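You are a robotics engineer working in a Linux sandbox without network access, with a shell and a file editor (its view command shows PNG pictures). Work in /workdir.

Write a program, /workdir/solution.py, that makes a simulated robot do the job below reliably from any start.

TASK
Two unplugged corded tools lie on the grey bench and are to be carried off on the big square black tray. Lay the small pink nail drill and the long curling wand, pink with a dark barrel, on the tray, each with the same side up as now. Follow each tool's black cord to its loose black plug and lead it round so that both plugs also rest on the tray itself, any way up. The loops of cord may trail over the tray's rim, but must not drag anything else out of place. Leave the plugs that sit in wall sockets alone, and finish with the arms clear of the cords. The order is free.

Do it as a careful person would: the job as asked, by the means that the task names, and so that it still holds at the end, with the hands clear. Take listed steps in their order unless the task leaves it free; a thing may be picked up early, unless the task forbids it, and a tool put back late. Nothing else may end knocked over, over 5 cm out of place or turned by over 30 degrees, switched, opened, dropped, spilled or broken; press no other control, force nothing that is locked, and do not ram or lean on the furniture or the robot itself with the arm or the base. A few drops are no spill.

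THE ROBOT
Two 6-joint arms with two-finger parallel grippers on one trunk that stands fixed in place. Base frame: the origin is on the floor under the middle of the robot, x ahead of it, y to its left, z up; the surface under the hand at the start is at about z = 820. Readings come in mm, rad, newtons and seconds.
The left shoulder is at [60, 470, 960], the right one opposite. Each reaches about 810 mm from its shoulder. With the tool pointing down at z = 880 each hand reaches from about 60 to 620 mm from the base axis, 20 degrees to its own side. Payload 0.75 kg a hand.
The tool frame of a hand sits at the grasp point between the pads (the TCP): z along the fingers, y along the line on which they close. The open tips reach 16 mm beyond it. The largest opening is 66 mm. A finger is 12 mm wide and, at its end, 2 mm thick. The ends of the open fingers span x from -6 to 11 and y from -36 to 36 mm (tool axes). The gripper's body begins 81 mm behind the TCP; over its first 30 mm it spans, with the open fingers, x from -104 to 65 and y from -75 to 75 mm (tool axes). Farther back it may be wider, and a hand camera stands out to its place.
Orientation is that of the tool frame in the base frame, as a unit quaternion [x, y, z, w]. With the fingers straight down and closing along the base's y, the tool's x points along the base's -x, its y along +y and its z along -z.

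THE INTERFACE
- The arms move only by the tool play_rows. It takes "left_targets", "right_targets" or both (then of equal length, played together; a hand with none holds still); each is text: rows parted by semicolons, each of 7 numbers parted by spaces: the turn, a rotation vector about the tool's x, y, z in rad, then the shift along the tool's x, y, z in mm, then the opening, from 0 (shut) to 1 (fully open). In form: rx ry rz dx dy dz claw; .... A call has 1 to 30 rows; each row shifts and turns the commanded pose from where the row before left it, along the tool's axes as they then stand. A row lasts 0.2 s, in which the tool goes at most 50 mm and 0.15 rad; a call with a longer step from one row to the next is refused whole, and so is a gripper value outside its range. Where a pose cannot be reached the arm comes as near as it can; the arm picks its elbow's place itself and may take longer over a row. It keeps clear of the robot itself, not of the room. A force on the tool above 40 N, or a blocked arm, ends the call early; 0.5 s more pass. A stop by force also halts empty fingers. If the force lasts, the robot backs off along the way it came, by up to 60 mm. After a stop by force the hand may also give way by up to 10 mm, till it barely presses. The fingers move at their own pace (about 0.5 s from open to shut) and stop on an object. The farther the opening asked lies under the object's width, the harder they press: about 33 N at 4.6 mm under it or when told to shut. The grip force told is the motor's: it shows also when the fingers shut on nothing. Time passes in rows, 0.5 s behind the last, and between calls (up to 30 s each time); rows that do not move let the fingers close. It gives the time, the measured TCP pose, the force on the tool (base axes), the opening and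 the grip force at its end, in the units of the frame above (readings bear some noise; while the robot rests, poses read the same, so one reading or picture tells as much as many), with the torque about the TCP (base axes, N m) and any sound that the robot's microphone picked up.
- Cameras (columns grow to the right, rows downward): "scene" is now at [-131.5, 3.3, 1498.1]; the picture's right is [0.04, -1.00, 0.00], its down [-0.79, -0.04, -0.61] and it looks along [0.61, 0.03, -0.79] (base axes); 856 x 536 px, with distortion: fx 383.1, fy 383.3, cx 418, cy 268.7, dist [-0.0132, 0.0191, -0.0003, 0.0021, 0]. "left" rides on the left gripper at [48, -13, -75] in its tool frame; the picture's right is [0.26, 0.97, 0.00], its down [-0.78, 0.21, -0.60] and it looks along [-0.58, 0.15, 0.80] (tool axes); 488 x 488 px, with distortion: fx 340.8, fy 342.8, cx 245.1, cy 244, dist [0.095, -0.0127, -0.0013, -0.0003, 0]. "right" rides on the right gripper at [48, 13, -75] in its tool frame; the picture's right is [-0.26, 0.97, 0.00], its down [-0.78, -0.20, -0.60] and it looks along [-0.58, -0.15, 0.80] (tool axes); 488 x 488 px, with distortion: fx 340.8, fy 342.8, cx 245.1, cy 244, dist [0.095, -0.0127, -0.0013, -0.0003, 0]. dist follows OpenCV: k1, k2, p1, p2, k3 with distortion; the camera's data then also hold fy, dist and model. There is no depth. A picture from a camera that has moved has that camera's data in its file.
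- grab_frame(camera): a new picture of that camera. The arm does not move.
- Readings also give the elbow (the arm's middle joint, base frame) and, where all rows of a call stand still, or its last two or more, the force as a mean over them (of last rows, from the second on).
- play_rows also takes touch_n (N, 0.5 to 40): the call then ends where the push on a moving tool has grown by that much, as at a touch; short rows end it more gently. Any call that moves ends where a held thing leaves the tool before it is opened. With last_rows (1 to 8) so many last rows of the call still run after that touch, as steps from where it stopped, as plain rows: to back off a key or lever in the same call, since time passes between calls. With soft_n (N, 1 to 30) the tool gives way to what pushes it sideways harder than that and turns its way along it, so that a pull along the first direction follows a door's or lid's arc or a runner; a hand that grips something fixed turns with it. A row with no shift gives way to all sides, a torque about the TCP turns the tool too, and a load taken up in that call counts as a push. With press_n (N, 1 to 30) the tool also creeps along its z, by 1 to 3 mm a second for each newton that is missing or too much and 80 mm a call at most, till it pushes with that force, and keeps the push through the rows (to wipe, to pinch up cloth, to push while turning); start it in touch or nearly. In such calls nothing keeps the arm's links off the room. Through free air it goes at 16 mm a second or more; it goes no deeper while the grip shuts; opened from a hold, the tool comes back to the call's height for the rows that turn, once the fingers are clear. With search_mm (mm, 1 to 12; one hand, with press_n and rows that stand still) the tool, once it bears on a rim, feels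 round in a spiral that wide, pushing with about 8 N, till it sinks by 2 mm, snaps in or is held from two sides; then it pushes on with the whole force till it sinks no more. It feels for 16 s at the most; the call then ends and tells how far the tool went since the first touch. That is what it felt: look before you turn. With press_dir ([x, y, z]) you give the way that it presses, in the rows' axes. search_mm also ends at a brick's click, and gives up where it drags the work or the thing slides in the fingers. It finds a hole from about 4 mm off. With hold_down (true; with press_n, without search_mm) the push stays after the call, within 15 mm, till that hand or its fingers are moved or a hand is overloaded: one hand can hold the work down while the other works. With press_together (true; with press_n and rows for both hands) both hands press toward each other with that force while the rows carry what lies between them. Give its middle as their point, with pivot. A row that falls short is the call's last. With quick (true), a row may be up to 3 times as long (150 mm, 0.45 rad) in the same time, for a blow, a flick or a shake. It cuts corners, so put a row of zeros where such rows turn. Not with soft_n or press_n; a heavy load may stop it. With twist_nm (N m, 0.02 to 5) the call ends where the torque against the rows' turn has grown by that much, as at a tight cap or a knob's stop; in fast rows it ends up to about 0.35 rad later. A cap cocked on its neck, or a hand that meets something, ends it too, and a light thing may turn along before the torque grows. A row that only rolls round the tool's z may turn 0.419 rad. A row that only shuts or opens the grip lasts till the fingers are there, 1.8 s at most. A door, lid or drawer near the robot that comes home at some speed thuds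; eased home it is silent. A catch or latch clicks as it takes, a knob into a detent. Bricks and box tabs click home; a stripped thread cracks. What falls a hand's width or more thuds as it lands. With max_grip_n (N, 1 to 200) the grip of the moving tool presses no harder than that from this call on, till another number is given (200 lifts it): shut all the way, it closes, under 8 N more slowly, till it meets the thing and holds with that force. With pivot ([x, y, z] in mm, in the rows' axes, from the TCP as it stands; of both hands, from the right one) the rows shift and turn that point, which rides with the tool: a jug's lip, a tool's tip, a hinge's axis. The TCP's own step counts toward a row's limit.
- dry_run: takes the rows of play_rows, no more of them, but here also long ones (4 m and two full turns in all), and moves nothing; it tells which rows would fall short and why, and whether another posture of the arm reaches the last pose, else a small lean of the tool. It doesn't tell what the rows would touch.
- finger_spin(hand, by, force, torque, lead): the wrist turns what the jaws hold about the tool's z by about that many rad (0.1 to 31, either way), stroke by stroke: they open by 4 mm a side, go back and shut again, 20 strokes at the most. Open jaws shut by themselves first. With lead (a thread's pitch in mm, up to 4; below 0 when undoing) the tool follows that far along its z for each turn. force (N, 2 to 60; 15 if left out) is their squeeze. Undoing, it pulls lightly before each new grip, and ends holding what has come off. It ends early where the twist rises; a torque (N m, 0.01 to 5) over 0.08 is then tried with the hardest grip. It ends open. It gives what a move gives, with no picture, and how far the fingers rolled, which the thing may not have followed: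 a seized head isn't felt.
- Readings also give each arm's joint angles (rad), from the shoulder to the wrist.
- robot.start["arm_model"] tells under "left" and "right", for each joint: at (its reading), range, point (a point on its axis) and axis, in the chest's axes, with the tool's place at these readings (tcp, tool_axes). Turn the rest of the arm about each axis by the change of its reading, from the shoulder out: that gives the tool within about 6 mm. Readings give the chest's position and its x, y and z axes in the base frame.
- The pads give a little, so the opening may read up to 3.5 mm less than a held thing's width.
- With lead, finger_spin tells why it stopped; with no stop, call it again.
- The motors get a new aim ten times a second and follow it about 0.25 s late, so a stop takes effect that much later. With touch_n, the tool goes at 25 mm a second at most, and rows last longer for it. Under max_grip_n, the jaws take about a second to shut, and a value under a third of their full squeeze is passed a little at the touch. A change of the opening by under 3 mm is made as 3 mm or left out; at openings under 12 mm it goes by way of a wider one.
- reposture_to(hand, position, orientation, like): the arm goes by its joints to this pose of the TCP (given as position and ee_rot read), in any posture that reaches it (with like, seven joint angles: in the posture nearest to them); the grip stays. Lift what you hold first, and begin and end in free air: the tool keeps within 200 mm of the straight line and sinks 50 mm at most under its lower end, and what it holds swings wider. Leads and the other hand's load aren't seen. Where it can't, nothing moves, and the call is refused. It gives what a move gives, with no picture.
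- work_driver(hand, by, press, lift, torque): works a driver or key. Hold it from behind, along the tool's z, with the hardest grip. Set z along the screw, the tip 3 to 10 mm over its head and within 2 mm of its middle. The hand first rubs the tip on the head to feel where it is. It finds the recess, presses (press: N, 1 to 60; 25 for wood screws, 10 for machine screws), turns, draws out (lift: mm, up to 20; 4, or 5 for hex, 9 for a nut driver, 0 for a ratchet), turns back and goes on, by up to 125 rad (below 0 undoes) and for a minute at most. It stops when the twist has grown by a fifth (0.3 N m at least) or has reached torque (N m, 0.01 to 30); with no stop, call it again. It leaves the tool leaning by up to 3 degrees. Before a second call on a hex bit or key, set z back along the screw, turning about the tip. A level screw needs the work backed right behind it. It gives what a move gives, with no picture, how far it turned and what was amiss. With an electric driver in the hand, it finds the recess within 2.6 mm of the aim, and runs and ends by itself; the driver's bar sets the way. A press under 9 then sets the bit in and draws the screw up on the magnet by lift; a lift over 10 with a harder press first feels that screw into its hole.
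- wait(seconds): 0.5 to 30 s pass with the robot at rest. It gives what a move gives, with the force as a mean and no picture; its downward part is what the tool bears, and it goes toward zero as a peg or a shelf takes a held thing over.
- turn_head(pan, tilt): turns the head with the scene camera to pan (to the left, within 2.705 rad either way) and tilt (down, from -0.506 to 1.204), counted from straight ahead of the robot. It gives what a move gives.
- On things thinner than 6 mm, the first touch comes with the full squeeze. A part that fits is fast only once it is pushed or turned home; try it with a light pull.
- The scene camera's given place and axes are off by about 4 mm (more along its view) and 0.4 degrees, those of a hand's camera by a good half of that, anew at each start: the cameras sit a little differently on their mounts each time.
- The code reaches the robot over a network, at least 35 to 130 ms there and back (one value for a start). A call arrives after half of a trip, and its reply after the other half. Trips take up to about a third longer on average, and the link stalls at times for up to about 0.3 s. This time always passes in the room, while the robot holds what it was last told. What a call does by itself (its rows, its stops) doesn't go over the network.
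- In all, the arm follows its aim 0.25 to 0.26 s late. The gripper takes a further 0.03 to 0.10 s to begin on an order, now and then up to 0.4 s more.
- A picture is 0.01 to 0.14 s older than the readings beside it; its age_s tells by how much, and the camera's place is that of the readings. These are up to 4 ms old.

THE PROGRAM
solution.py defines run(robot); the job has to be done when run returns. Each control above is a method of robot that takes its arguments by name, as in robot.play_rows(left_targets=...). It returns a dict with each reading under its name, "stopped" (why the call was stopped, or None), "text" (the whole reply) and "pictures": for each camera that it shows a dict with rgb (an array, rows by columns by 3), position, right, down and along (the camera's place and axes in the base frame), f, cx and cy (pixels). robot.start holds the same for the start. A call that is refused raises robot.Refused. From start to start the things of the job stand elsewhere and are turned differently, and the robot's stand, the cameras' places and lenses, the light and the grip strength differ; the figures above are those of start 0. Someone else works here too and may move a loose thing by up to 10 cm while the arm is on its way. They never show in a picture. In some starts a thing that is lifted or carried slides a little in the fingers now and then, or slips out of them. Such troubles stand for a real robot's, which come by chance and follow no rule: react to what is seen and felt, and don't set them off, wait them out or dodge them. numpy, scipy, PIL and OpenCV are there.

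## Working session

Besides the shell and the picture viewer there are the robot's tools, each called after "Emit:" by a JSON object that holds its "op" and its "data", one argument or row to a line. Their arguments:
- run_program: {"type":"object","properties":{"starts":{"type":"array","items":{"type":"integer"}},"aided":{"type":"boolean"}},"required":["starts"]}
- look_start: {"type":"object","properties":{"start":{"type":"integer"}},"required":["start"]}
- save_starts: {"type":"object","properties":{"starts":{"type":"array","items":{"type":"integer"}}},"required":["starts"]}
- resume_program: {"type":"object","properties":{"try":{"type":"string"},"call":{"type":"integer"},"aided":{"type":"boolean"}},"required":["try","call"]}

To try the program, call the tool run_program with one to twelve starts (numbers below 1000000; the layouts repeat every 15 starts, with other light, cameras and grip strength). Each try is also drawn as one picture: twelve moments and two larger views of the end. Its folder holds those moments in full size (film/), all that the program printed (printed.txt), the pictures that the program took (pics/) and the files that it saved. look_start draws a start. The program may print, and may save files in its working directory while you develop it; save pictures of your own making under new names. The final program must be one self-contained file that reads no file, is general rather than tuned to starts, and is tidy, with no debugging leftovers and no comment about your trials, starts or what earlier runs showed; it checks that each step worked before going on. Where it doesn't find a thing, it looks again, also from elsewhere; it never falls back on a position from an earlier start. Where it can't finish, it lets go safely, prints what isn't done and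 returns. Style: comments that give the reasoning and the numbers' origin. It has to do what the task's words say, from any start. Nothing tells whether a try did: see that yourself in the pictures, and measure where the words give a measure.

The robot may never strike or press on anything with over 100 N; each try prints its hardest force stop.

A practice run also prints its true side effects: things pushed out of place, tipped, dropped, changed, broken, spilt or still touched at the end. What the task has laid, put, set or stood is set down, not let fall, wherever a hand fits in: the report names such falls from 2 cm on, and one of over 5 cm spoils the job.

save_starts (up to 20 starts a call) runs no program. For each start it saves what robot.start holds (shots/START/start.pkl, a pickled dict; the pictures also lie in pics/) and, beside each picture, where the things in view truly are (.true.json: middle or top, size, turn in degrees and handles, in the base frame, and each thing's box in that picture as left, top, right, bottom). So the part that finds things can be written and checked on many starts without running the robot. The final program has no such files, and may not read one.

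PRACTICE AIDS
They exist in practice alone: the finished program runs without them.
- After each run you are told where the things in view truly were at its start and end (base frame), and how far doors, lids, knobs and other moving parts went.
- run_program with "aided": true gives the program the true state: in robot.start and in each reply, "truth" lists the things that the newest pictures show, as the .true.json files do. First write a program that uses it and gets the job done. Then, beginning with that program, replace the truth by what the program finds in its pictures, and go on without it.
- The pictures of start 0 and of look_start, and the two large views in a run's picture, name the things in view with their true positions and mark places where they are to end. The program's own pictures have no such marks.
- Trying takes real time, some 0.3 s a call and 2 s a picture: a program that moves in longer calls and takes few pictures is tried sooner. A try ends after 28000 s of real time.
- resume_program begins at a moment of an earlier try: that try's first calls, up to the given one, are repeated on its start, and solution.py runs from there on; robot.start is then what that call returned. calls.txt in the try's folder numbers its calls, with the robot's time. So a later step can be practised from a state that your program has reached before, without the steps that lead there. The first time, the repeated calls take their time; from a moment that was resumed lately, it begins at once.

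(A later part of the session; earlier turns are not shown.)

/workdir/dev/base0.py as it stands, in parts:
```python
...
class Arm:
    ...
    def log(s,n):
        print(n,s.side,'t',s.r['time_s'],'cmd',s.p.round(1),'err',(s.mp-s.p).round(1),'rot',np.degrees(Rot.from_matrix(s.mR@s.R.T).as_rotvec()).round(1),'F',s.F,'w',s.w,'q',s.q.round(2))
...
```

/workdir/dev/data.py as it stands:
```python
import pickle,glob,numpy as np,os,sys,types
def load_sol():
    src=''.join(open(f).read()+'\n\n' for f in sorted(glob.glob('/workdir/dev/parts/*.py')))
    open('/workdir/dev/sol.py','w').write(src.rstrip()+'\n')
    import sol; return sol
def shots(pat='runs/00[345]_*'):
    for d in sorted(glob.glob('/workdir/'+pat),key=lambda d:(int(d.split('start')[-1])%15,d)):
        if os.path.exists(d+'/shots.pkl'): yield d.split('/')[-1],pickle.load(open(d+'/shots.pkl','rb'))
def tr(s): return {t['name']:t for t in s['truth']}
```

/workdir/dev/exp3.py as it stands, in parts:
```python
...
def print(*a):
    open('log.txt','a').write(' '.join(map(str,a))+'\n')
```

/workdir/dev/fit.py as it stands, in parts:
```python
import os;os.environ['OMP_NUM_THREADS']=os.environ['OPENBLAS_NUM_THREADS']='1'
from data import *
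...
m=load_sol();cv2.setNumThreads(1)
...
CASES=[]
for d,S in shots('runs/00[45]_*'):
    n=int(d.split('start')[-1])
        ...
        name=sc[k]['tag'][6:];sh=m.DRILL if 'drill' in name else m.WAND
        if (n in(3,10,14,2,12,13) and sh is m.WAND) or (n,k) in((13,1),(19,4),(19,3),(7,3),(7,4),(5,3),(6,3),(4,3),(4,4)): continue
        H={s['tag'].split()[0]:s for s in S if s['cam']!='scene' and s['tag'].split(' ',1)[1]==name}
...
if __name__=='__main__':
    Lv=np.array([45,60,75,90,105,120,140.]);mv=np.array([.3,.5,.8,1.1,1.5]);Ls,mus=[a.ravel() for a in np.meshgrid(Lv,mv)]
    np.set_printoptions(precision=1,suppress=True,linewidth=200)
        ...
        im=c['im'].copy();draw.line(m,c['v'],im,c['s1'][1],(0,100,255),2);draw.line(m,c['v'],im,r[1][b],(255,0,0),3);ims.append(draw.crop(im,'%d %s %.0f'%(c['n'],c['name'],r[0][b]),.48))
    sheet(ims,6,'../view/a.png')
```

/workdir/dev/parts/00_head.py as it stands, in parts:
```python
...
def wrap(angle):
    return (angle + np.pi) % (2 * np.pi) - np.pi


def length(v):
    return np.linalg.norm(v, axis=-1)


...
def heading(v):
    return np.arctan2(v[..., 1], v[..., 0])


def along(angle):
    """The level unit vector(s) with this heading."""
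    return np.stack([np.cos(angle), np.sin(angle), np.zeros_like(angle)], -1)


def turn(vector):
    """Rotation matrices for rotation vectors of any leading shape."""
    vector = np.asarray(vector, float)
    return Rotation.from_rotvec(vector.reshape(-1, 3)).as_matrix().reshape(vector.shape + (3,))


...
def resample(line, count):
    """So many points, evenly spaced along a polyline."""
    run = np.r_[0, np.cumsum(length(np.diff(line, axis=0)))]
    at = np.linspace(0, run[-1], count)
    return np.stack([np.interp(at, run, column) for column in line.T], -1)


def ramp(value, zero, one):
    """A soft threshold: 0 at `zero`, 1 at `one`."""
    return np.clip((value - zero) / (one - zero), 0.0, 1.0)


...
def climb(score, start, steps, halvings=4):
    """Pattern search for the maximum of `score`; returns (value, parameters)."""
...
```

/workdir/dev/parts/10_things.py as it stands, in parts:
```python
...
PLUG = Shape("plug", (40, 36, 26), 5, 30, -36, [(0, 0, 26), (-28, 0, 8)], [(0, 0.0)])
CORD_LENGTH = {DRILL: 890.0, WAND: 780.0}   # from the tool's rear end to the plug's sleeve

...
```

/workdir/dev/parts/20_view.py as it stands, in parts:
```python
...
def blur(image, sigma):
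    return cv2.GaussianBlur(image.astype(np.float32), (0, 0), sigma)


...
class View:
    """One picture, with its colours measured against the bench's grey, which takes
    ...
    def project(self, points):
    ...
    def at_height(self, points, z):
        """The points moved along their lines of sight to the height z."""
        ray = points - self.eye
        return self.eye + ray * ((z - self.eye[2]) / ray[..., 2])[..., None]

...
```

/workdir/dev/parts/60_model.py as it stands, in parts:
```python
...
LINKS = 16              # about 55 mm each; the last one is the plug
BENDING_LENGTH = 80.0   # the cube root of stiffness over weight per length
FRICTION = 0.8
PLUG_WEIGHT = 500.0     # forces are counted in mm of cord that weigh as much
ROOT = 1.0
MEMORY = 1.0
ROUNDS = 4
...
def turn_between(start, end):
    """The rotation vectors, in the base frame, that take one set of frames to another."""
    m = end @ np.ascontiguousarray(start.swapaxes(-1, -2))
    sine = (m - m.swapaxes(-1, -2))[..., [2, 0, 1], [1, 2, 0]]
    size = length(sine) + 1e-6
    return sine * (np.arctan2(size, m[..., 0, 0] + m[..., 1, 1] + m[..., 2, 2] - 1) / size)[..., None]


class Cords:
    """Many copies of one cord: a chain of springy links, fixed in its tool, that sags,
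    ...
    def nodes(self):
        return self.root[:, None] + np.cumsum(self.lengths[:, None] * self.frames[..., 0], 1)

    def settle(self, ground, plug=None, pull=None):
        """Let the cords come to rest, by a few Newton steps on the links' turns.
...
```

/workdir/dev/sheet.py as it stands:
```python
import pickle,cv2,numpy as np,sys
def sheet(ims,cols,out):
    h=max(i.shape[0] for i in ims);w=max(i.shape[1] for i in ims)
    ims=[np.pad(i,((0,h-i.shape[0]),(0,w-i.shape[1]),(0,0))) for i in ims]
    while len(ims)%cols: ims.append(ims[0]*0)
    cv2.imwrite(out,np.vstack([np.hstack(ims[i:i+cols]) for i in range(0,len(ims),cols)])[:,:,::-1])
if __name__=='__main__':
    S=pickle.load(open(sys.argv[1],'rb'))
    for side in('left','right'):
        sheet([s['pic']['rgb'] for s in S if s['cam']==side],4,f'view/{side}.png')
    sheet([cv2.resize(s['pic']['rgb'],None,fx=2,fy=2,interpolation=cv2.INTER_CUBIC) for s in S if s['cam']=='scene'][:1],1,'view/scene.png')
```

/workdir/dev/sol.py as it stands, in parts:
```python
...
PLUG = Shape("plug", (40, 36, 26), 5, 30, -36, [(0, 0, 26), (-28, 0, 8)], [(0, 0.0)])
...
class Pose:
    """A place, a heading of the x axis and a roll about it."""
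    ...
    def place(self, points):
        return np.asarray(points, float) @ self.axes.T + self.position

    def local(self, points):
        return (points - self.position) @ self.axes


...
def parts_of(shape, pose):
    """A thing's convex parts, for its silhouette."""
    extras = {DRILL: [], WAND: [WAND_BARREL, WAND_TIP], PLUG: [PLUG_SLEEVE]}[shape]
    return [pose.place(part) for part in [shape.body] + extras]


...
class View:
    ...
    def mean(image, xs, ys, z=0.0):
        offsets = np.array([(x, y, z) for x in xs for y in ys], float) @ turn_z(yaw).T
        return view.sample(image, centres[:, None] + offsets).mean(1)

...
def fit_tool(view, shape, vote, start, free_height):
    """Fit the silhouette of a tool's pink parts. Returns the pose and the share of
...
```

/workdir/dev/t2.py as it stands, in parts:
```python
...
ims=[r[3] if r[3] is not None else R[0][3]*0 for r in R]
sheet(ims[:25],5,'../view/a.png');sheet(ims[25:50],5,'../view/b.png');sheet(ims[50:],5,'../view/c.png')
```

```bash
cd /workdir/dev && sed -i 's/Lv=np.array(\[45,60,75,90,105,120,140.\]);mv=np.array(\[.3,.5,.8,1.1,1.5\])/Lv=np.array([120,140,160,180,200,230,270.]);mv=np.array([.15,.3,.5,.8,1.2])/' fit.py && python3 fit.py "[dict(MEMORY=.5),dict(MEMORY=0),dict(ROOT=3),dict(ROOT=20),dict(PLUG_WEIGHT=250),dict(PLUG_WEIGHT=900),dict(ROUNDS=8),dict(ROUNDS=2),{}]"
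```

```text
{'MEMORY': 0.5} best 200.0 0.5 geo 31.0 mean 45.6 11
{'MEMORY': 0} best 200.0 0.5 geo 31.1 mean 44.6 11
{'ROOT': 3} best 160.0 0.3 geo 31.1 mean 46.0 10
{'ROOT': 20} best 200.0 0.8 geo 31.3 mean 48.8 10
{'PLUG_WEIGHT': 250} best 180.0 0.5 geo 34.4 mean 49.9 10
{'PLUG_WEIGHT': 900} best 200.0 0.5 geo 30.3 mean 46.6 8
{'ROUNDS': 8} best 160.0 0.3 geo 30.5 mean 46.7 15
{'ROUNDS': 2} best 200.0 0.8 geo 33.3 mean 47.8 4
{} best 200.0 0.5 geo 31.9 mean 48.3 10
[[35.2 32.8 35.5 42.3 49.5 62.8 75.2]
 [37.4 35.3 31.9 32.6 36.6 46.6 58.5]
 [43.7 38.9 35.6 32.3 31.9 37.6 47.2]
 [49.2 42.6 37.5 34.5 32.8 33.4 38.3]
 [55.4 47.2 42.  39.  36.2 33.4 34. ]]
```

View /workdir/view/a.png

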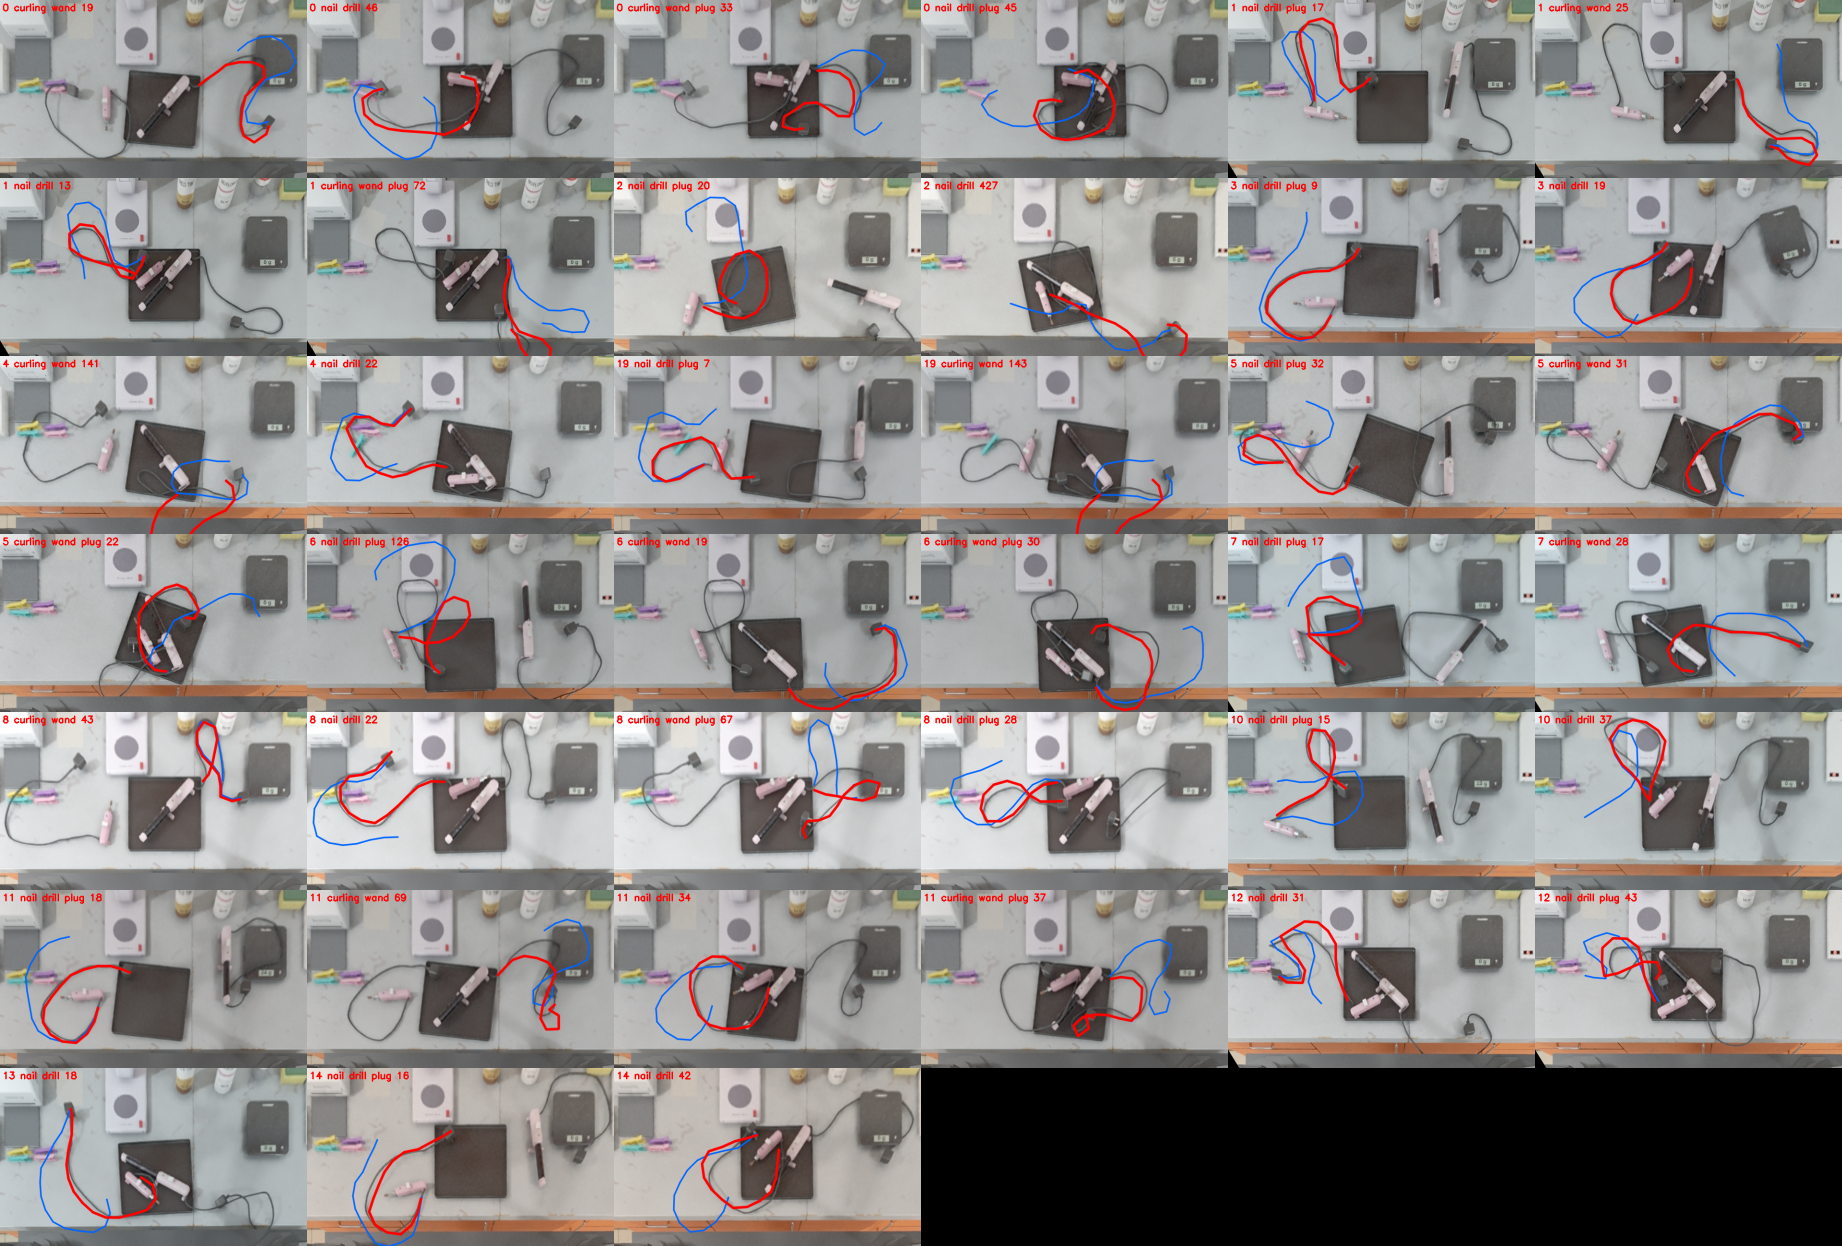

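```bash
cd /workdir/dev && sed -i 's/^ROOT = 1.0/ROOT = 3.0/;s/^PLUG_WEIGHT = 500.0/PLUG_WEIGHT = 900.0/;s/^MEMORY = 1.0/MEMORY = 0.5/' parts/60_model.py && sed -i 's/((13,1),/((2,3),(13,1),/' fit.py && python3 fit.py "[dict(MEMORY=1),dict(MEMORY=0),dict(ROOT=2),dict(ROOT=6),dict(PLUG_WEIGHT=600),dict(PLUG_WEIGHT=1500),dict(ROUNDS=8),dict(ROUNDS=3),dict(ROUNDS=2)]+[dict(CORD_LENGTH={m.DRILL:a,m.WAND:b}) for a,b in((860,780),(920,780),(890,750),(890,810),(890,840))]+[{}]" | sed 's/<sol.Shape object at 0x[0-9a-f]*>//g'
```

```text
{'MEMORY': 1} best 160.0 0.3 geo 28.2 mean 35.7 9
{'MEMORY': 0} best 200.0 0.5 geo 27.3 mean 35.5 11
{'ROOT': 2} best 200.0 0.5 geo 26.9 mean 34.8 9
{'ROOT': 6} best 200.0 0.5 geo 27.4 mean 35.4 9
{'PLUG_WEIGHT': 600} best 200.0 0.5 geo 28.2 mean 36.9 9
{'PLUG_WEIGHT': 1500} best 180.0 0.3 geo 26.4 mean 34.9 11
{'ROUNDS': 8} best 160.0 0.3 geo 26.9 mean 34.0 15
{'ROUNDS': 3} best 200.0 0.5 geo 27.8 mean 36.0 6
{'ROUNDS': 2} best 200.0 0.5 geo 29.8 mean 38.4 4
{'CORD_LENGTH': {: 860, : 780}} best 160.0 0.3 geo 25.6 mean 33.1 9
{'CORD_LENGTH': {: 920, : 780}} best 200.0 0.5 geo 30.2 mean 36.8 9
{'CORD_LENGTH': {: 890, : 750}} best 200.0 0.5 geo 26.5 mean 35.2 9
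{'CORD_LENGTH': {: 890, : 810}} best 200.0 0.5 geo 27.3 mean 35.3 11
{'CORD_LENGTH': {: 890, : 840}} best 200.0 0.5 geo 27.8 mean 35.7 11
{} best 200.0 0.5 geo 26.7 mean 34.8 9
[[30.8 28.1 30.4 35.5 40.6 52.4 65.3]
 [33.1 30.9 28.  27.4 31.4 37.1 48.1]
 [38.8 33.4 31.1 29.1 26.7 30.8 38.9]
 [43.7 37.5 32.6 30.6 29.3 27.6 32.9]
 [48.7 42.1 36.7 32.2 31.  29.6 30.5]]
```

```bash
cd /workdir/dev && sed -i 's/^BENDING_LENGTH = 80.0 /BENDING_LENGTH = 185.0/;s/^FRICTION = 0.8/FRICTION = 0.45/;s/^PLUG_WEIGHT = 900.0 /PLUG_WEIGHT = 1100.0/;s/^MEMORY = 0.5/MEMORY = 0.7/' parts/60_model.py && sed -i 's/{DRILL: 890.0, WAND: 780.0}/{DRILL: 870.0, WAND: 770.0}/' parts/10_things.py && cat > fit2.py <<'E'
from fit import *
np.set_printoptions(precision=0,suppress=True)
def wrench(C,sh):
    M=-3*C.stiffness[:,None]*m.turn_between(C.frames[:,0],C.root_axes@C.rest[:,0])
    M1=-C.stiffness[:,None]*m.turn_between(C.frames[:,1],C.frames[:,0]@C.rest[:,1])
    F=np.cross(M-M1,C.frames[:,0,:,0])/C.lengths[0]
    M=M+np.cross(C.root_axes@sh.anchor,F)
    return (M[0]@C.root_axes[0])/1000,C.tension[0,0]
for c in CASES:
    sh=c['sh'];pose,pts,G,plug=c['s1']
    C=m.Cords(sh,pose,pts);r0=m.Cords(sh,*c['s0']).rest
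    C.rest=(m.turn(m.MEMORY*m.turn_between(C.rest,r0))@C.rest).astype('f4')
    for i in range(3): C.settle(G,pull=np.float32(30))
    C.stuck=C.nodes()[...,:2];pl='plug' in c['name']
    a,A=(C.nodes()[:,-1],C.frames[:,-1]) if pl else (C.root,C.root_axes);mx=0
    for R,p in zip(c['R'],c['p']):
        q=((a-c['p'][0])@R.T+p).astype('f4'),(R@A).astype('f4')
        if pl: C.settle(G,q)
        else: C.root,C.root_axes=q;C.settle(G)
        mx=np.maximum(mx,np.abs(np.r_[wrench(C,sh)]))
    w=wrench(C,sh);dy=np.degrees(m.wrap(c['s2'][0].yaw-m.heading(C.root_axes[0,:,0])))
    e=C.nodes()[0,-1];pm=C.stiffness*m.turn_between(C.frames[:,-1],C.frames[:,-2]@C.rest[:,-1])[0]@C.frames[0,-1]/1000
    for i in range(4): C.settle(G)
    print('%2d %-18s'%(c['n'],c['name']),'tool turned %4.0f'%dy,mx if pl else np.r_[w], *(('| plug moved',(c['s2'][1][-1]-e)[:2],'model',(C.nodes()[0,-1]-e),pm) if pl else ()))
E
python3 fit2.py | sort -k2,4
```

```text
 0 curling wand       tool turned   10 [-14. -27.  84. 388.]
 1 curling wand       tool turned    3 [ -1. -19.  58. 292.]
 4 curling wand       tool turned    1 [ -2.  -4.   3. 449.]
 5 curling wand       tool turned   -2 [ -2.   4. -35. 335.]
 6 curling wand       tool turned   -1 [  0.   9.  -5. 167.]
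 7 curling wand       tool turned   -1 [ -2.  12. -51. 782.]
 8 curling wand       tool turned    4 [ -1. -28.  31. 220.]
11 curling wand       tool turned    9 [-14. -20. 100. 406.]
19 curling wand       tool turned    1 [ -0.  -2.   6. 446.]
 0 curling wand plug  tool turned    0 [ 18.  20.  37. 334.] | plug moved [-23. -32.] model [-3. -9.  2.] [  1.   5. -58.]
 1 curling wand plug  tool turned    1 [ 16.  12.  43. 460.] | plug moved [-49. -41.] model [-19. -38.   1.] [ 26.  44. -15.]
 5 curling wand plug  tool turned    0 [  1.   6.  17. 209.] | plug moved [-13. -22.] model [ 0. -3. -2.] [11. -3. -5.]
 6 curling wand plug  tool turned   -0 [  3.   5.  14. 217.] | plug moved [-29. -47.] model [-1. -3. -1.] [18.  8. 53.]
 8 curling wand plug  tool turned    1 [ 73.  45.  46. 591.] | plug moved [ 32. -28.] model [ 1. -3.  0.] [-60.  64.  95.]
11 curling wand plug  tool turned    1 [ 12.  14.  77. 366.] | plug moved [-12.   8.] model [-0. -3.  3.] [ -8.  -2. -22.]
 0 nail drill         tool turned   -4 [-14.  -7. -57. 432.]
 1 nail drill         tool turned   -4 [-10.  -7. -10. 148.]
 3 nail drill         tool turned   -1 [ -1.  -3. -16. 220.]
 4 nail drill         tool turned   13 [  3.   5.  66. 367.]
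 8 nail drill         tool turned   26 [ -9.  -2.  92. 524.]
10 nail drill         tool turned   -1 [ -7.  -7.   2. 340.]
11 nail drill         tool turned   -9 [  1.  -3. -23. 213.]
12 nail drill         tool turned   28 [ -3.  -6.  97. 403.]
13 nail drill         tool turned    0 [ -4.  -4. -35. 321.]
14 nail drill         tool turned    1 [  1.  -3. -22. 226.]
 0 nail drill plug    tool turned    0 [  6.   2.  29. 336.] | plug moved [ 4. 21.] model [0. 2. 2.] [-2. -0. -7.]
 1 nail drill plug    tool turned   -0 [  3.   8.  17. 342.] | plug moved [-1. -6.] model [ 1.  2. -0.] [ 8. 24. 19.]
 2 nail drill plug    tool turned    0 [  3.   4.  30. 277.] | plug moved [-9. -8.] model [15. -3.  3.] [26. 29. 47.]
 3 nail drill plug    tool turned    0 [ 2.  2.  3. 92.] | plug moved [-1.  2.] model [1. 1. 3.] [-16. -18.  -2.]
 5 nail drill plug    tool turned    9 [  4.   4.   5. 289.] | plug moved [13. 19.] model [2. 3. 1.] [-17.  11.  38.]
 6 nail drill plug    tool turned    0 [  3.   8.  35. 304.] | plug moved [20. -4.] model [ 5. -1. -0.] [32. 54. 14.]
 7 nail drill plug    tool turned   -0 [  3.   6.   6. 292.] | plug moved [-10.  -3.] model [2. 1. 2.] [-3. 19. 20.]
 8 nail drill plug    tool turned    2 [  4.   4.  58. 423.] | plug moved [-15.  -5.] model [1. 2. 3.] [ -1.  -7. -23.]
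10 nail drill plug    tool turned   -0 [  2.   2.  34. 494.] | plug moved [-23.  12.] model [-1.  1.  6.] [-14.   1.  12.]
11 nail drill plug    tool turned    0 [  1.   2.   3. 143.] | plug moved [ 1. 16.] model [0. 2. 1.] [  4.  20. -37.]
12 nail drill plug    tool turned    0 [  3.   3.  53. 248.] | plug moved [-9. -7.] model [1. 4. 2.] [ -1.   1. -44.]
14 nail drill plug    tool turned    0 [  1.   3.   9. 361.] | plug moved [-9.  4.] model [ 0. -2. -6.] [  8.  43. -19.]
19 nail drill plug    tool turned   -1 [  4.   6.  12. 361.] | plug moved [-8. -5.] model [1. 1. 1.] [  1. -13. -21.]
```

```bash
cd /workdir/dev && python3 - <<'E'
import pickle,numpy as np
s=pickle.load(open('../shots/0/start.pkl','rb'));M=s['arm_model']['right']
print(M if not isinstance(M,dict) else {k:v for k,v in M.items()})
E
grep -n "" ../runs/005_start2/log.txt | tail -7 | cut -c1-250
cat > z.py <<'E'
from data import *
from sheet import sheet
import cv2
ims=[]
for d,S in shots('runs/00[45]_*'):
    for s in S:
        if s['cam']!='scene' and s['tag'].startswith('hover') and 'plug' in s['tag']:
            im=cv2.resize((255*(s['pic']['rgb']/255)**.7).astype('u1'),None,fx=.55,fy=.55,interpolation=cv2.INTER_AREA);cv2.putText(im,d[9:],(5,20),0,.6,(255,0,0),2);ims.append(im)
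    if d[9:] in('0','6','8','5','2'):
        s=[s for s in S if s['tag']=='left curling wand plug'][0]
        ims.append(cv2.resize((255*(s['pic']['rgb']/255)**.7).astype('u1'),None,fx=.55,fy=.55,interpolation=cv2.INTER_AREA))
sheet(ims,7,'../view/a.png')
E
python3 z.py
```

```text
{'at': [0.86429, 0.08273, 0.0, 1.24843, 0.00105, 1.82143, 0.86324], 'range': [[-3.05433, 3.05433], [-1.81514, 1.22173], [0.0, 0.0], [0.03491, 3.10669], [-3.05433, 3.05433], [-1.8326, 2.19911], [-3.05433, 3.05433]], 'point': [[60.0, -470.0, -48.1], [60.0, -470.0, 0.0], [60.0, -470.0, 0.0], [114.6, -406.0, 294.1], [240.7, -258.2, 341.5], [303.8, -184.3, 365.3], [303.0, -185.1, 260.5]], 'axis': [[0.0, 0.0, 1.0], [-0.7606, 0.6492, 0.0], [0.0, 0.0, 0.0], [-0.7606, 0.6492, 0.0], [0.6306, 0.7389, 0.2373], [-0.7608, 0.649, 0.001], [-0.008, -0.0078, -0.9999]], 'slides': [False, False, False, False, False, False, False], 'tcp': [302.3, -185.9, 165.5], 'tool_axes': [[-1.0, -0.0004, 0.0072], [-0.0005, 1.0, -0.0078], [-0.0072, -0.0078, -0.9999]]}
18:{'name': 'nail drill', 'centre': [338.0, 161.0, 838.0], 'size': [147.0, 40.0, 28.0], 'yaw': -161.0, 'tilt': 0, 'foot_top_z': [824.0, 852.0]}
19:curling wand plug 1000000.9423689261 90.0
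20:at right t 84.5 cmd [ 228.8 -364.4  848.1] err [2.2 4.4 5.4] rot [ 0.9 -0.7  0.4] F [0.8 2.6 7.2] w 66.0 q [ 0.56 -0.23  0.    2.59  0.01  0.77  0.95]
21:grip right t 86.2 cmd [ 228.8 -364.4  848.1] err [2.7 4.3 5. ] rot [ 1.  -0.7  0. ] F [ 0.  -0.1 12.4] w 44.9 q [ 0.56 -0.23  0.    2.59  0.01  0.76  0.95]
22:lift right t 88.1 cmd [ 230. -362.  972.] err [-2.8 -0.5 -6.3] rot [0.3 0.9 0. ] F [  0.1   1.8 -11.1] w 44.9 q [ 0.56 -0.48  0.    2.35  0.01  1.28  0.96]
23:down right t 95.8 cmd [472.6  37.9 846.6] err [ 5.2  6.2 25. ] rot [ 1.7 -1.7  0.4] F [ 9.3  8.3 11.4] w 38.6 q [ 0.89  0.78  0.    1.15  0.    0.51 -0.29]
24:{'name': 'curling wand plug', 'centre': [463.0, 32.0, 845.0], 'size': [36.0, 40.0, 43.0], 'yaw': -7.0, 'tilt': 47, 'foot_top_z': [811.0, 879.0]}
```

View /workdir/view/a.png

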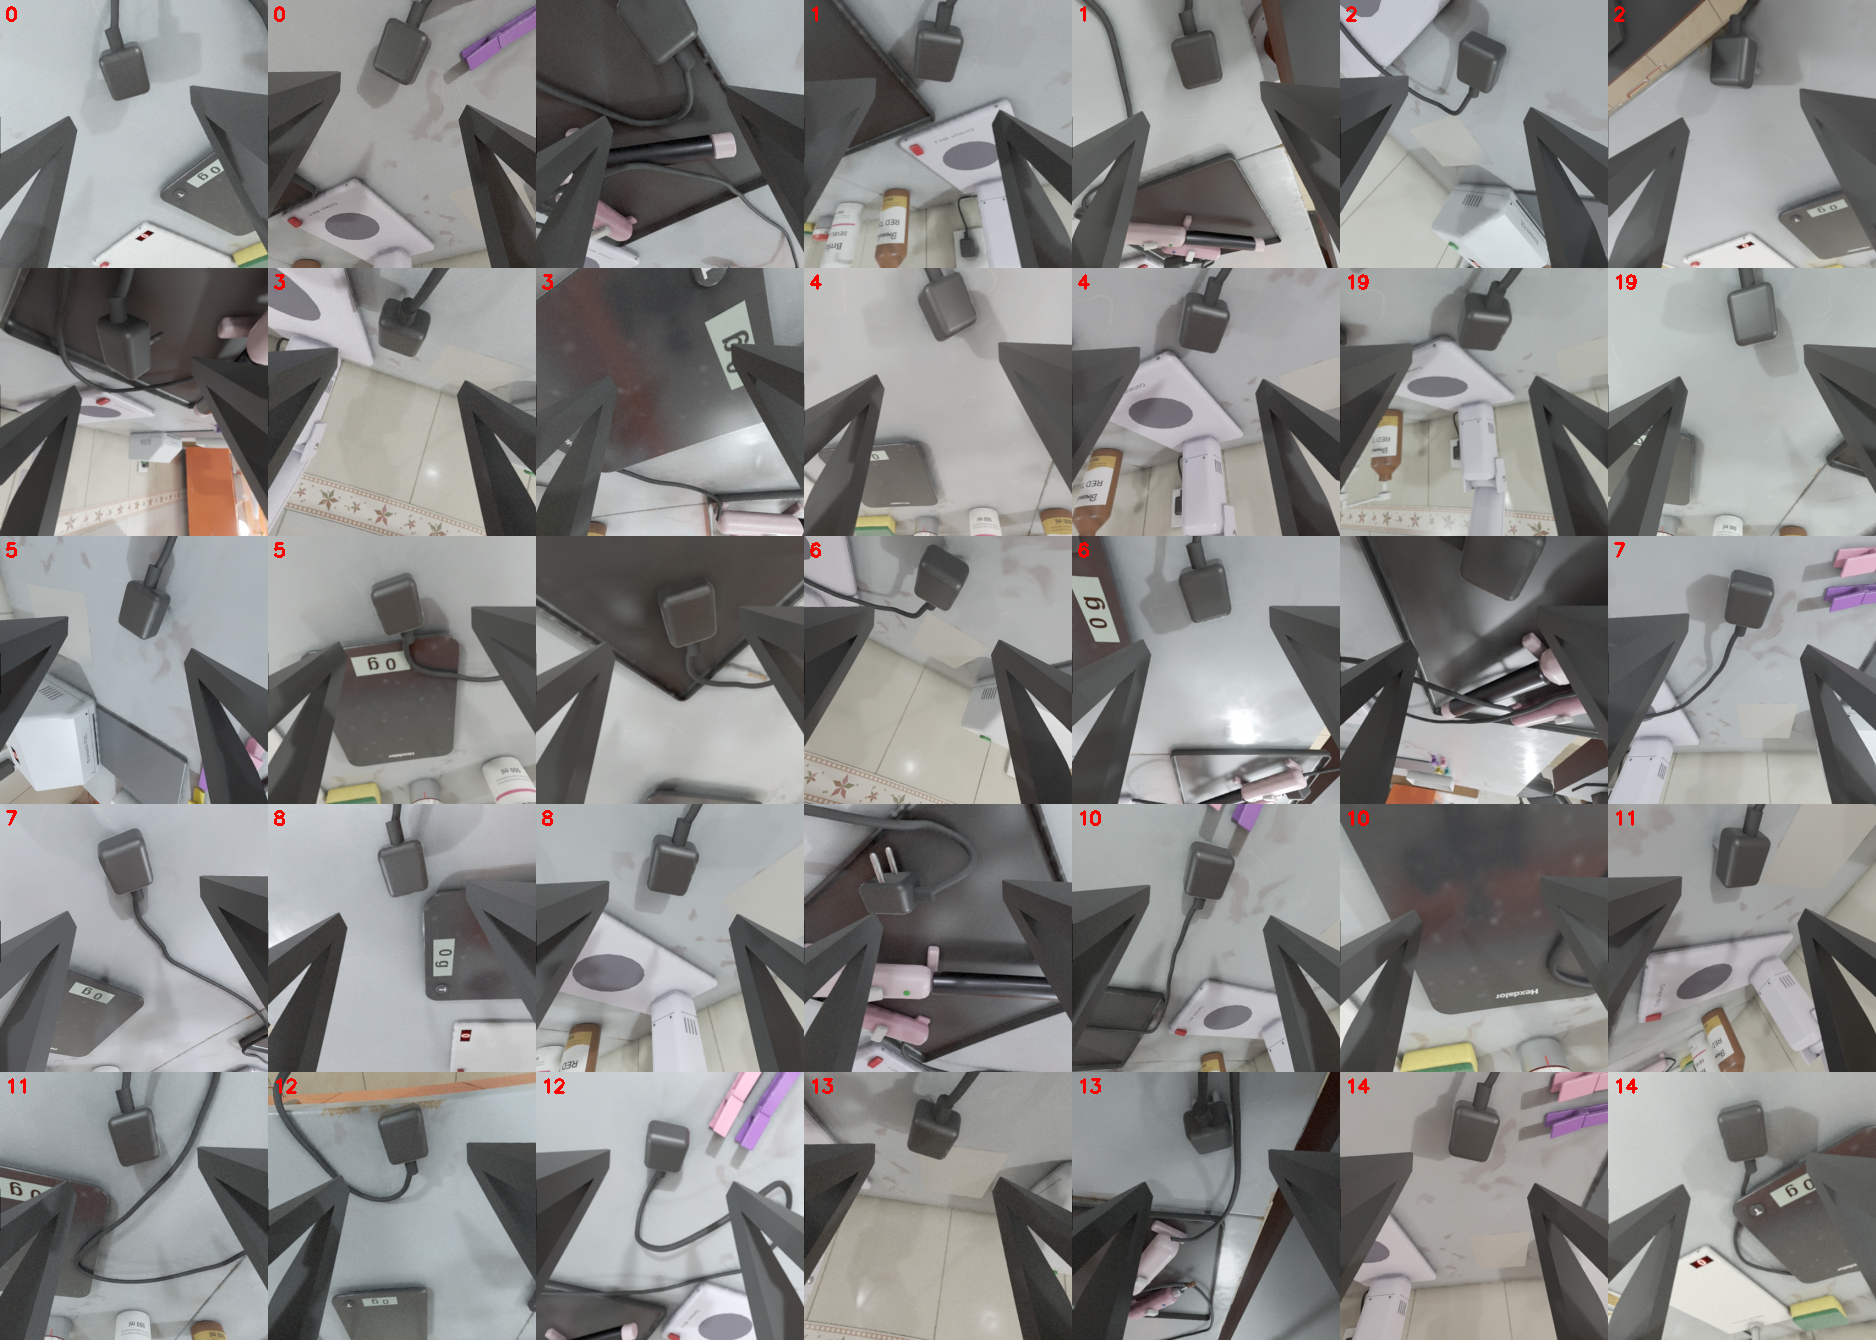

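```bash
cd /workdir/dev && cat > parts/55_close.py <<'E'
# ---------------------------------------------------------------- close looks with a hand camera

def edge_images(view):
    """For 12 directions across an edge, how clear an edge each pixel has. A step of 15 %
    in brightness counts in full, so a plug on the tray counts as much as on the bench."""
    angles, images = np.arange(12) * np.pi / 12, 0.0
    for channel in (np.log(view.light + 0.05), 2.0 * view.red / (blur(view.light, 1) + 0.1)):
        down, right = np.gradient(blur(channel, 1.3))
        across = np.abs([right * np.cos(a) + down * np.sin(a) for a in angles])
        images = np.maximum(images, np.tanh(np.maximum(across - np.roll(across, 6, 0) - 0.008, 0) / 0.035))
    return images


def outline_of(view, parts):
    """Pixels along the silhouette of two convex parts, and the direction across it at each."""
    hulls = [cv2.convexHull(view.project(part).astype(np.float32))[:, 0] for part in parts]
    pixels, directions = [], []
    for hull, other, count in zip(hulls, hulls[::-1], (61, 31)):
        ring = resample(np.vstack([hull, hull[:1]]), count)
        middles = (ring[1:] + ring[:-1]) / 2
        free = [cv2.pointPolygonTest(other, tuple(point), False) < 0 for point in middles]
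        pixels.append(middles[free])
        directions.append(np.round(heading(np.diff(ring, axis=0))[free] * 12 / np.pi + 6).astype(int) % 12)
    return np.vstack(pixels), np.concatenate(directions)


def plug_close_up(view, expected, spread):
    """The plug's pose and a measure of the match (over 0.5 for a plug), from its outline.
    `spread` is how far in mm it may lie from where it is expected."""
    edges = edge_images(view)
    not_rubber = blur(np.maximum(ramp(view.light, 0.6, 0.95), view.gaudy), 2)
    filling = 0.6 * PLUG.body[::13]
    pixel = length(expected.position - view.eye) / view.lens["f"]
    shifts = np.stack(np.meshgrid(*[np.arange(-2.5 * spread, 2.5 * spread, 2.0) / pixel] * 2), -1).reshape(-1, 2)

    def match(pose, images, shift):
        pixels, directions = outline_of(view, parts_of(PLUG, pose))
        limit = np.array(view.shape[::-1]) - 1
        (u, v), (a, b) = (np.clip(p + shift[:, None] + 0.5, 0, limit).astype(int).T
                          for p in (pixels, view.project(pose.place(filling))))
        doubt = (0.02 * (length(shift) * pixel / spread) ** 2 + 0.015 * pose.roll ** 2
                 + 0.02 * ((pose.position[2] - expected.position[2]) / 8) ** 2
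                 + 0.04 * min(abs(wrap(pose.yaw - expected.yaw)), 1.0))
        return images[directions[:, None], v, u].mean(0) - 0.3 * not_rubber[b, a].mean(0) - doubt

    coarse = np.array([blur(cv2.dilate(image, np.ones((5, 5))), 1.5) for image in edges])
    fine = np.array([blur(cv2.dilate(image, np.ones((3, 3))), 1.2) for image in edges])
    starts = []
    for yaw in expected.yaw + np.radians(np.arange(0, 360, 15)):
        for roll in (-0.6, 0.0, 0.6, 1.5):
            scores = match(Pose(expected.position, yaw, roll), coarse, shifts)
            moved = expected.position + view.axes[:, :2] @ shifts[scores.argmax()] * pixel
            starts.append((scores.max(), *view.at_height(moved, expected.position[2]), yaw, roll))

    def pose_of(p):
        return Pose(view.at_height(np.r_[p[:2], expected.position[2]], p[2]), p[3], p[4])

    def score(p):
        far = 0.02 * (length(p[:2] - expected.position[:2]) / spread) ** 2
        return match(pose_of(p), fine, np.zeros((1, 2)))[0] - far

    value, best = max((climb(score, start[1:], (2, 2, 5, 0.12, 0.25), 3) for start in sorted(starts)[-6:]),
                      key=lambda fit: fit[0])
    return pose_of(best), value


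def tool_close_up(view, shape, expected):
    """A tool's pose and the share of its silhouette that is pink. Dark pixels may be a
    finger or a cord in front of it, so they count little."""
    hue = ramp(view.red / (view.light + 0.1), 0.045, 0.085) * (1 - view.gaudy)
    pink = hue * ramp(view.light, 0.36, 0.5)
    return fit_tool(view, shape, (2 * pink - 0.9) * (1 - 0.75 * view.dark), expected, True)
E
cat > t4.py <<'E'
import os;os.environ['OMP_NUM_THREADS']=os.environ['OPENBLAS_NUM_THREADS']='1'
from data import *
import time,cv2
from sheet import sheet
from multiprocessing import Pool
m=load_sol();cv2.setNumThreads(1)
def true_pose(t):
    n=t['name'];c=np.array(t['centre']);y=np.radians(t['yaw'])
    if 'plug' in n: return m.PLUG,m.Pose(c+[0,0,8.5*np.cos(np.radians(t['tilt']))],y+np.pi/2)
    if 'drill' in n: return m.DRILL,m.Pose(c-8.5*m.along(y),y)
    return m.WAND,m.Pose(c-80*m.along(y-np.pi/2)+[0,0,4],y-np.pi/2)
def job(a):
    d,s,grey=a;n=s['tag'].split(' ',1)[1];sh,tp=true_pose(tr(s)[n]);rng=np.random.default_rng(len(d)+int(tp.position[0]))
    v=m.View(s['pic'],np.zeros((1,3)),grey);t=time.time()
    ex=m.Pose(np.r_[tp.position[:2]+rng.normal(0,9,2),820+sh.rest+4*('left' in s['tag'])],tp.yaw+rng.normal(0,.6 if sh is m.PLUG else .04))
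    p,q=m.plug_close_up(v,ex,16) if sh is m.PLUG else m.tool_close_up(v,sh,ex)
    im=(255*(s['pic']['rgb']/255)**.7).astype('u1')
    for P in m.parts_of(sh,p): cv2.polylines(im,[cv2.convexHull(v.project(P).round().astype('i4'))],True,(0,255,0),1)
    e=np.r_[tp.local(p.position),np.degrees(m.wrap(p.yaw-tp.yaw)),q,time.time()-t]
    if sh is m.PLUG: im=im[:230,130:360]
    im=cv2.resize(im,(170,170),interpolation=cv2.INTER_AREA);cv2.putText(im,d[9:]+' %.2f'%q,(2,12),0,.45,(255,0,0),1);cv2.putText(im,'%.0f %.0f %.0f %.0f'%tuple(e[:4]),(2,165),0,.45,(255,0,0),1)
    return sh.name,s['tag'].split()[0],e,im
if __name__=='__main__':
  J=[]
  for d,S in shots('runs/00[45]_*'):
    g={}
    for c in('left','right'):
        px=np.vstack([s['pic']['rgb'][:150:6,::6].reshape(-1,3) for s in S if s['cam']==c and s['tag'].startswith('hover')]).astype('f4');g[c]=np.median(px[px[:,1]>.6*np.percentile(px[:,1],80)],0)
    for s in S:
        if s['cam']!='scene' and s['tag'].split()[0] in('hover','left') and s['tag'].split(' ',1)[1] in tr(s) and not(d[9:] in('3','10','14') and 'wand plug' in s['tag']): J.append((d,s,g[s['cam']]))
  R=Pool(2).map(job,J);np.set_printoptions(precision=2,suppress=True)
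  for n in('plug','nail drill','curling wand'):
    for k in('hover','left'):
        E=np.array([r[2] for r in R if r[:2]==(n,k)]);print(n,k,np.median(E,0),np.percentile(abs(E),85,0),abs(E).max(0),E[:,4].min())
  sheet([r[3] for r in R if r[0]=='plug'],11,'../view/a.png');sheet([r[3] for r in R if r[0]!='plug'],11,'../view/b.png')
E
python3 t4.py
```

```text
plug hover [-0.89 -1.14 -5.74  0.82  0.87  0.99] [5.19 8.06 8.22 5.49 0.91 1.07] [ 14.22  13.21  15.75 153.02   0.93   1.1 ] 0.5788250140600066
plug left [-2.17 -1.44 -1.95  0.38  0.68  0.96] [ 7.61 12.53  5.77 73.18  0.78  1.04] [ 19.04  25.3   11.07 152.09   0.88   1.1 ] 0.4033660552327118
nail drill hover [ 1.26 -2.3   1.88  0.58  0.83  0.05] [12.07  6.17  7.43  3.73  0.88  0.06] [20.87  7.84 10.5   5.68  0.9   0.06] 0.7534951954647174
nail drill left [-0.85  0.69 -1.5   0.61  0.87  0.04] [12.02  5.39  5.59  2.83  0.89  0.06] [25.12  7.08  9.5   5.31  0.92  0.06] 0.7743672992464019
curling wand hover [ 1.33  3.99  1.5  -0.38  0.75  0.1 ] [14.62  8.48  4.12  3.31  0.8   0.14] [73.74 41.49  4.5  10.63  0.87  0.26] 0.0
curling wand left [-0.27  0.76 -0.75 -0.26  0.76  0.09] [11.03  6.83  5.81  2.92  0.86  0.13] [12.61 31.37  8.25  3.64  0.88  0.17] 0.08820260605440317
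```

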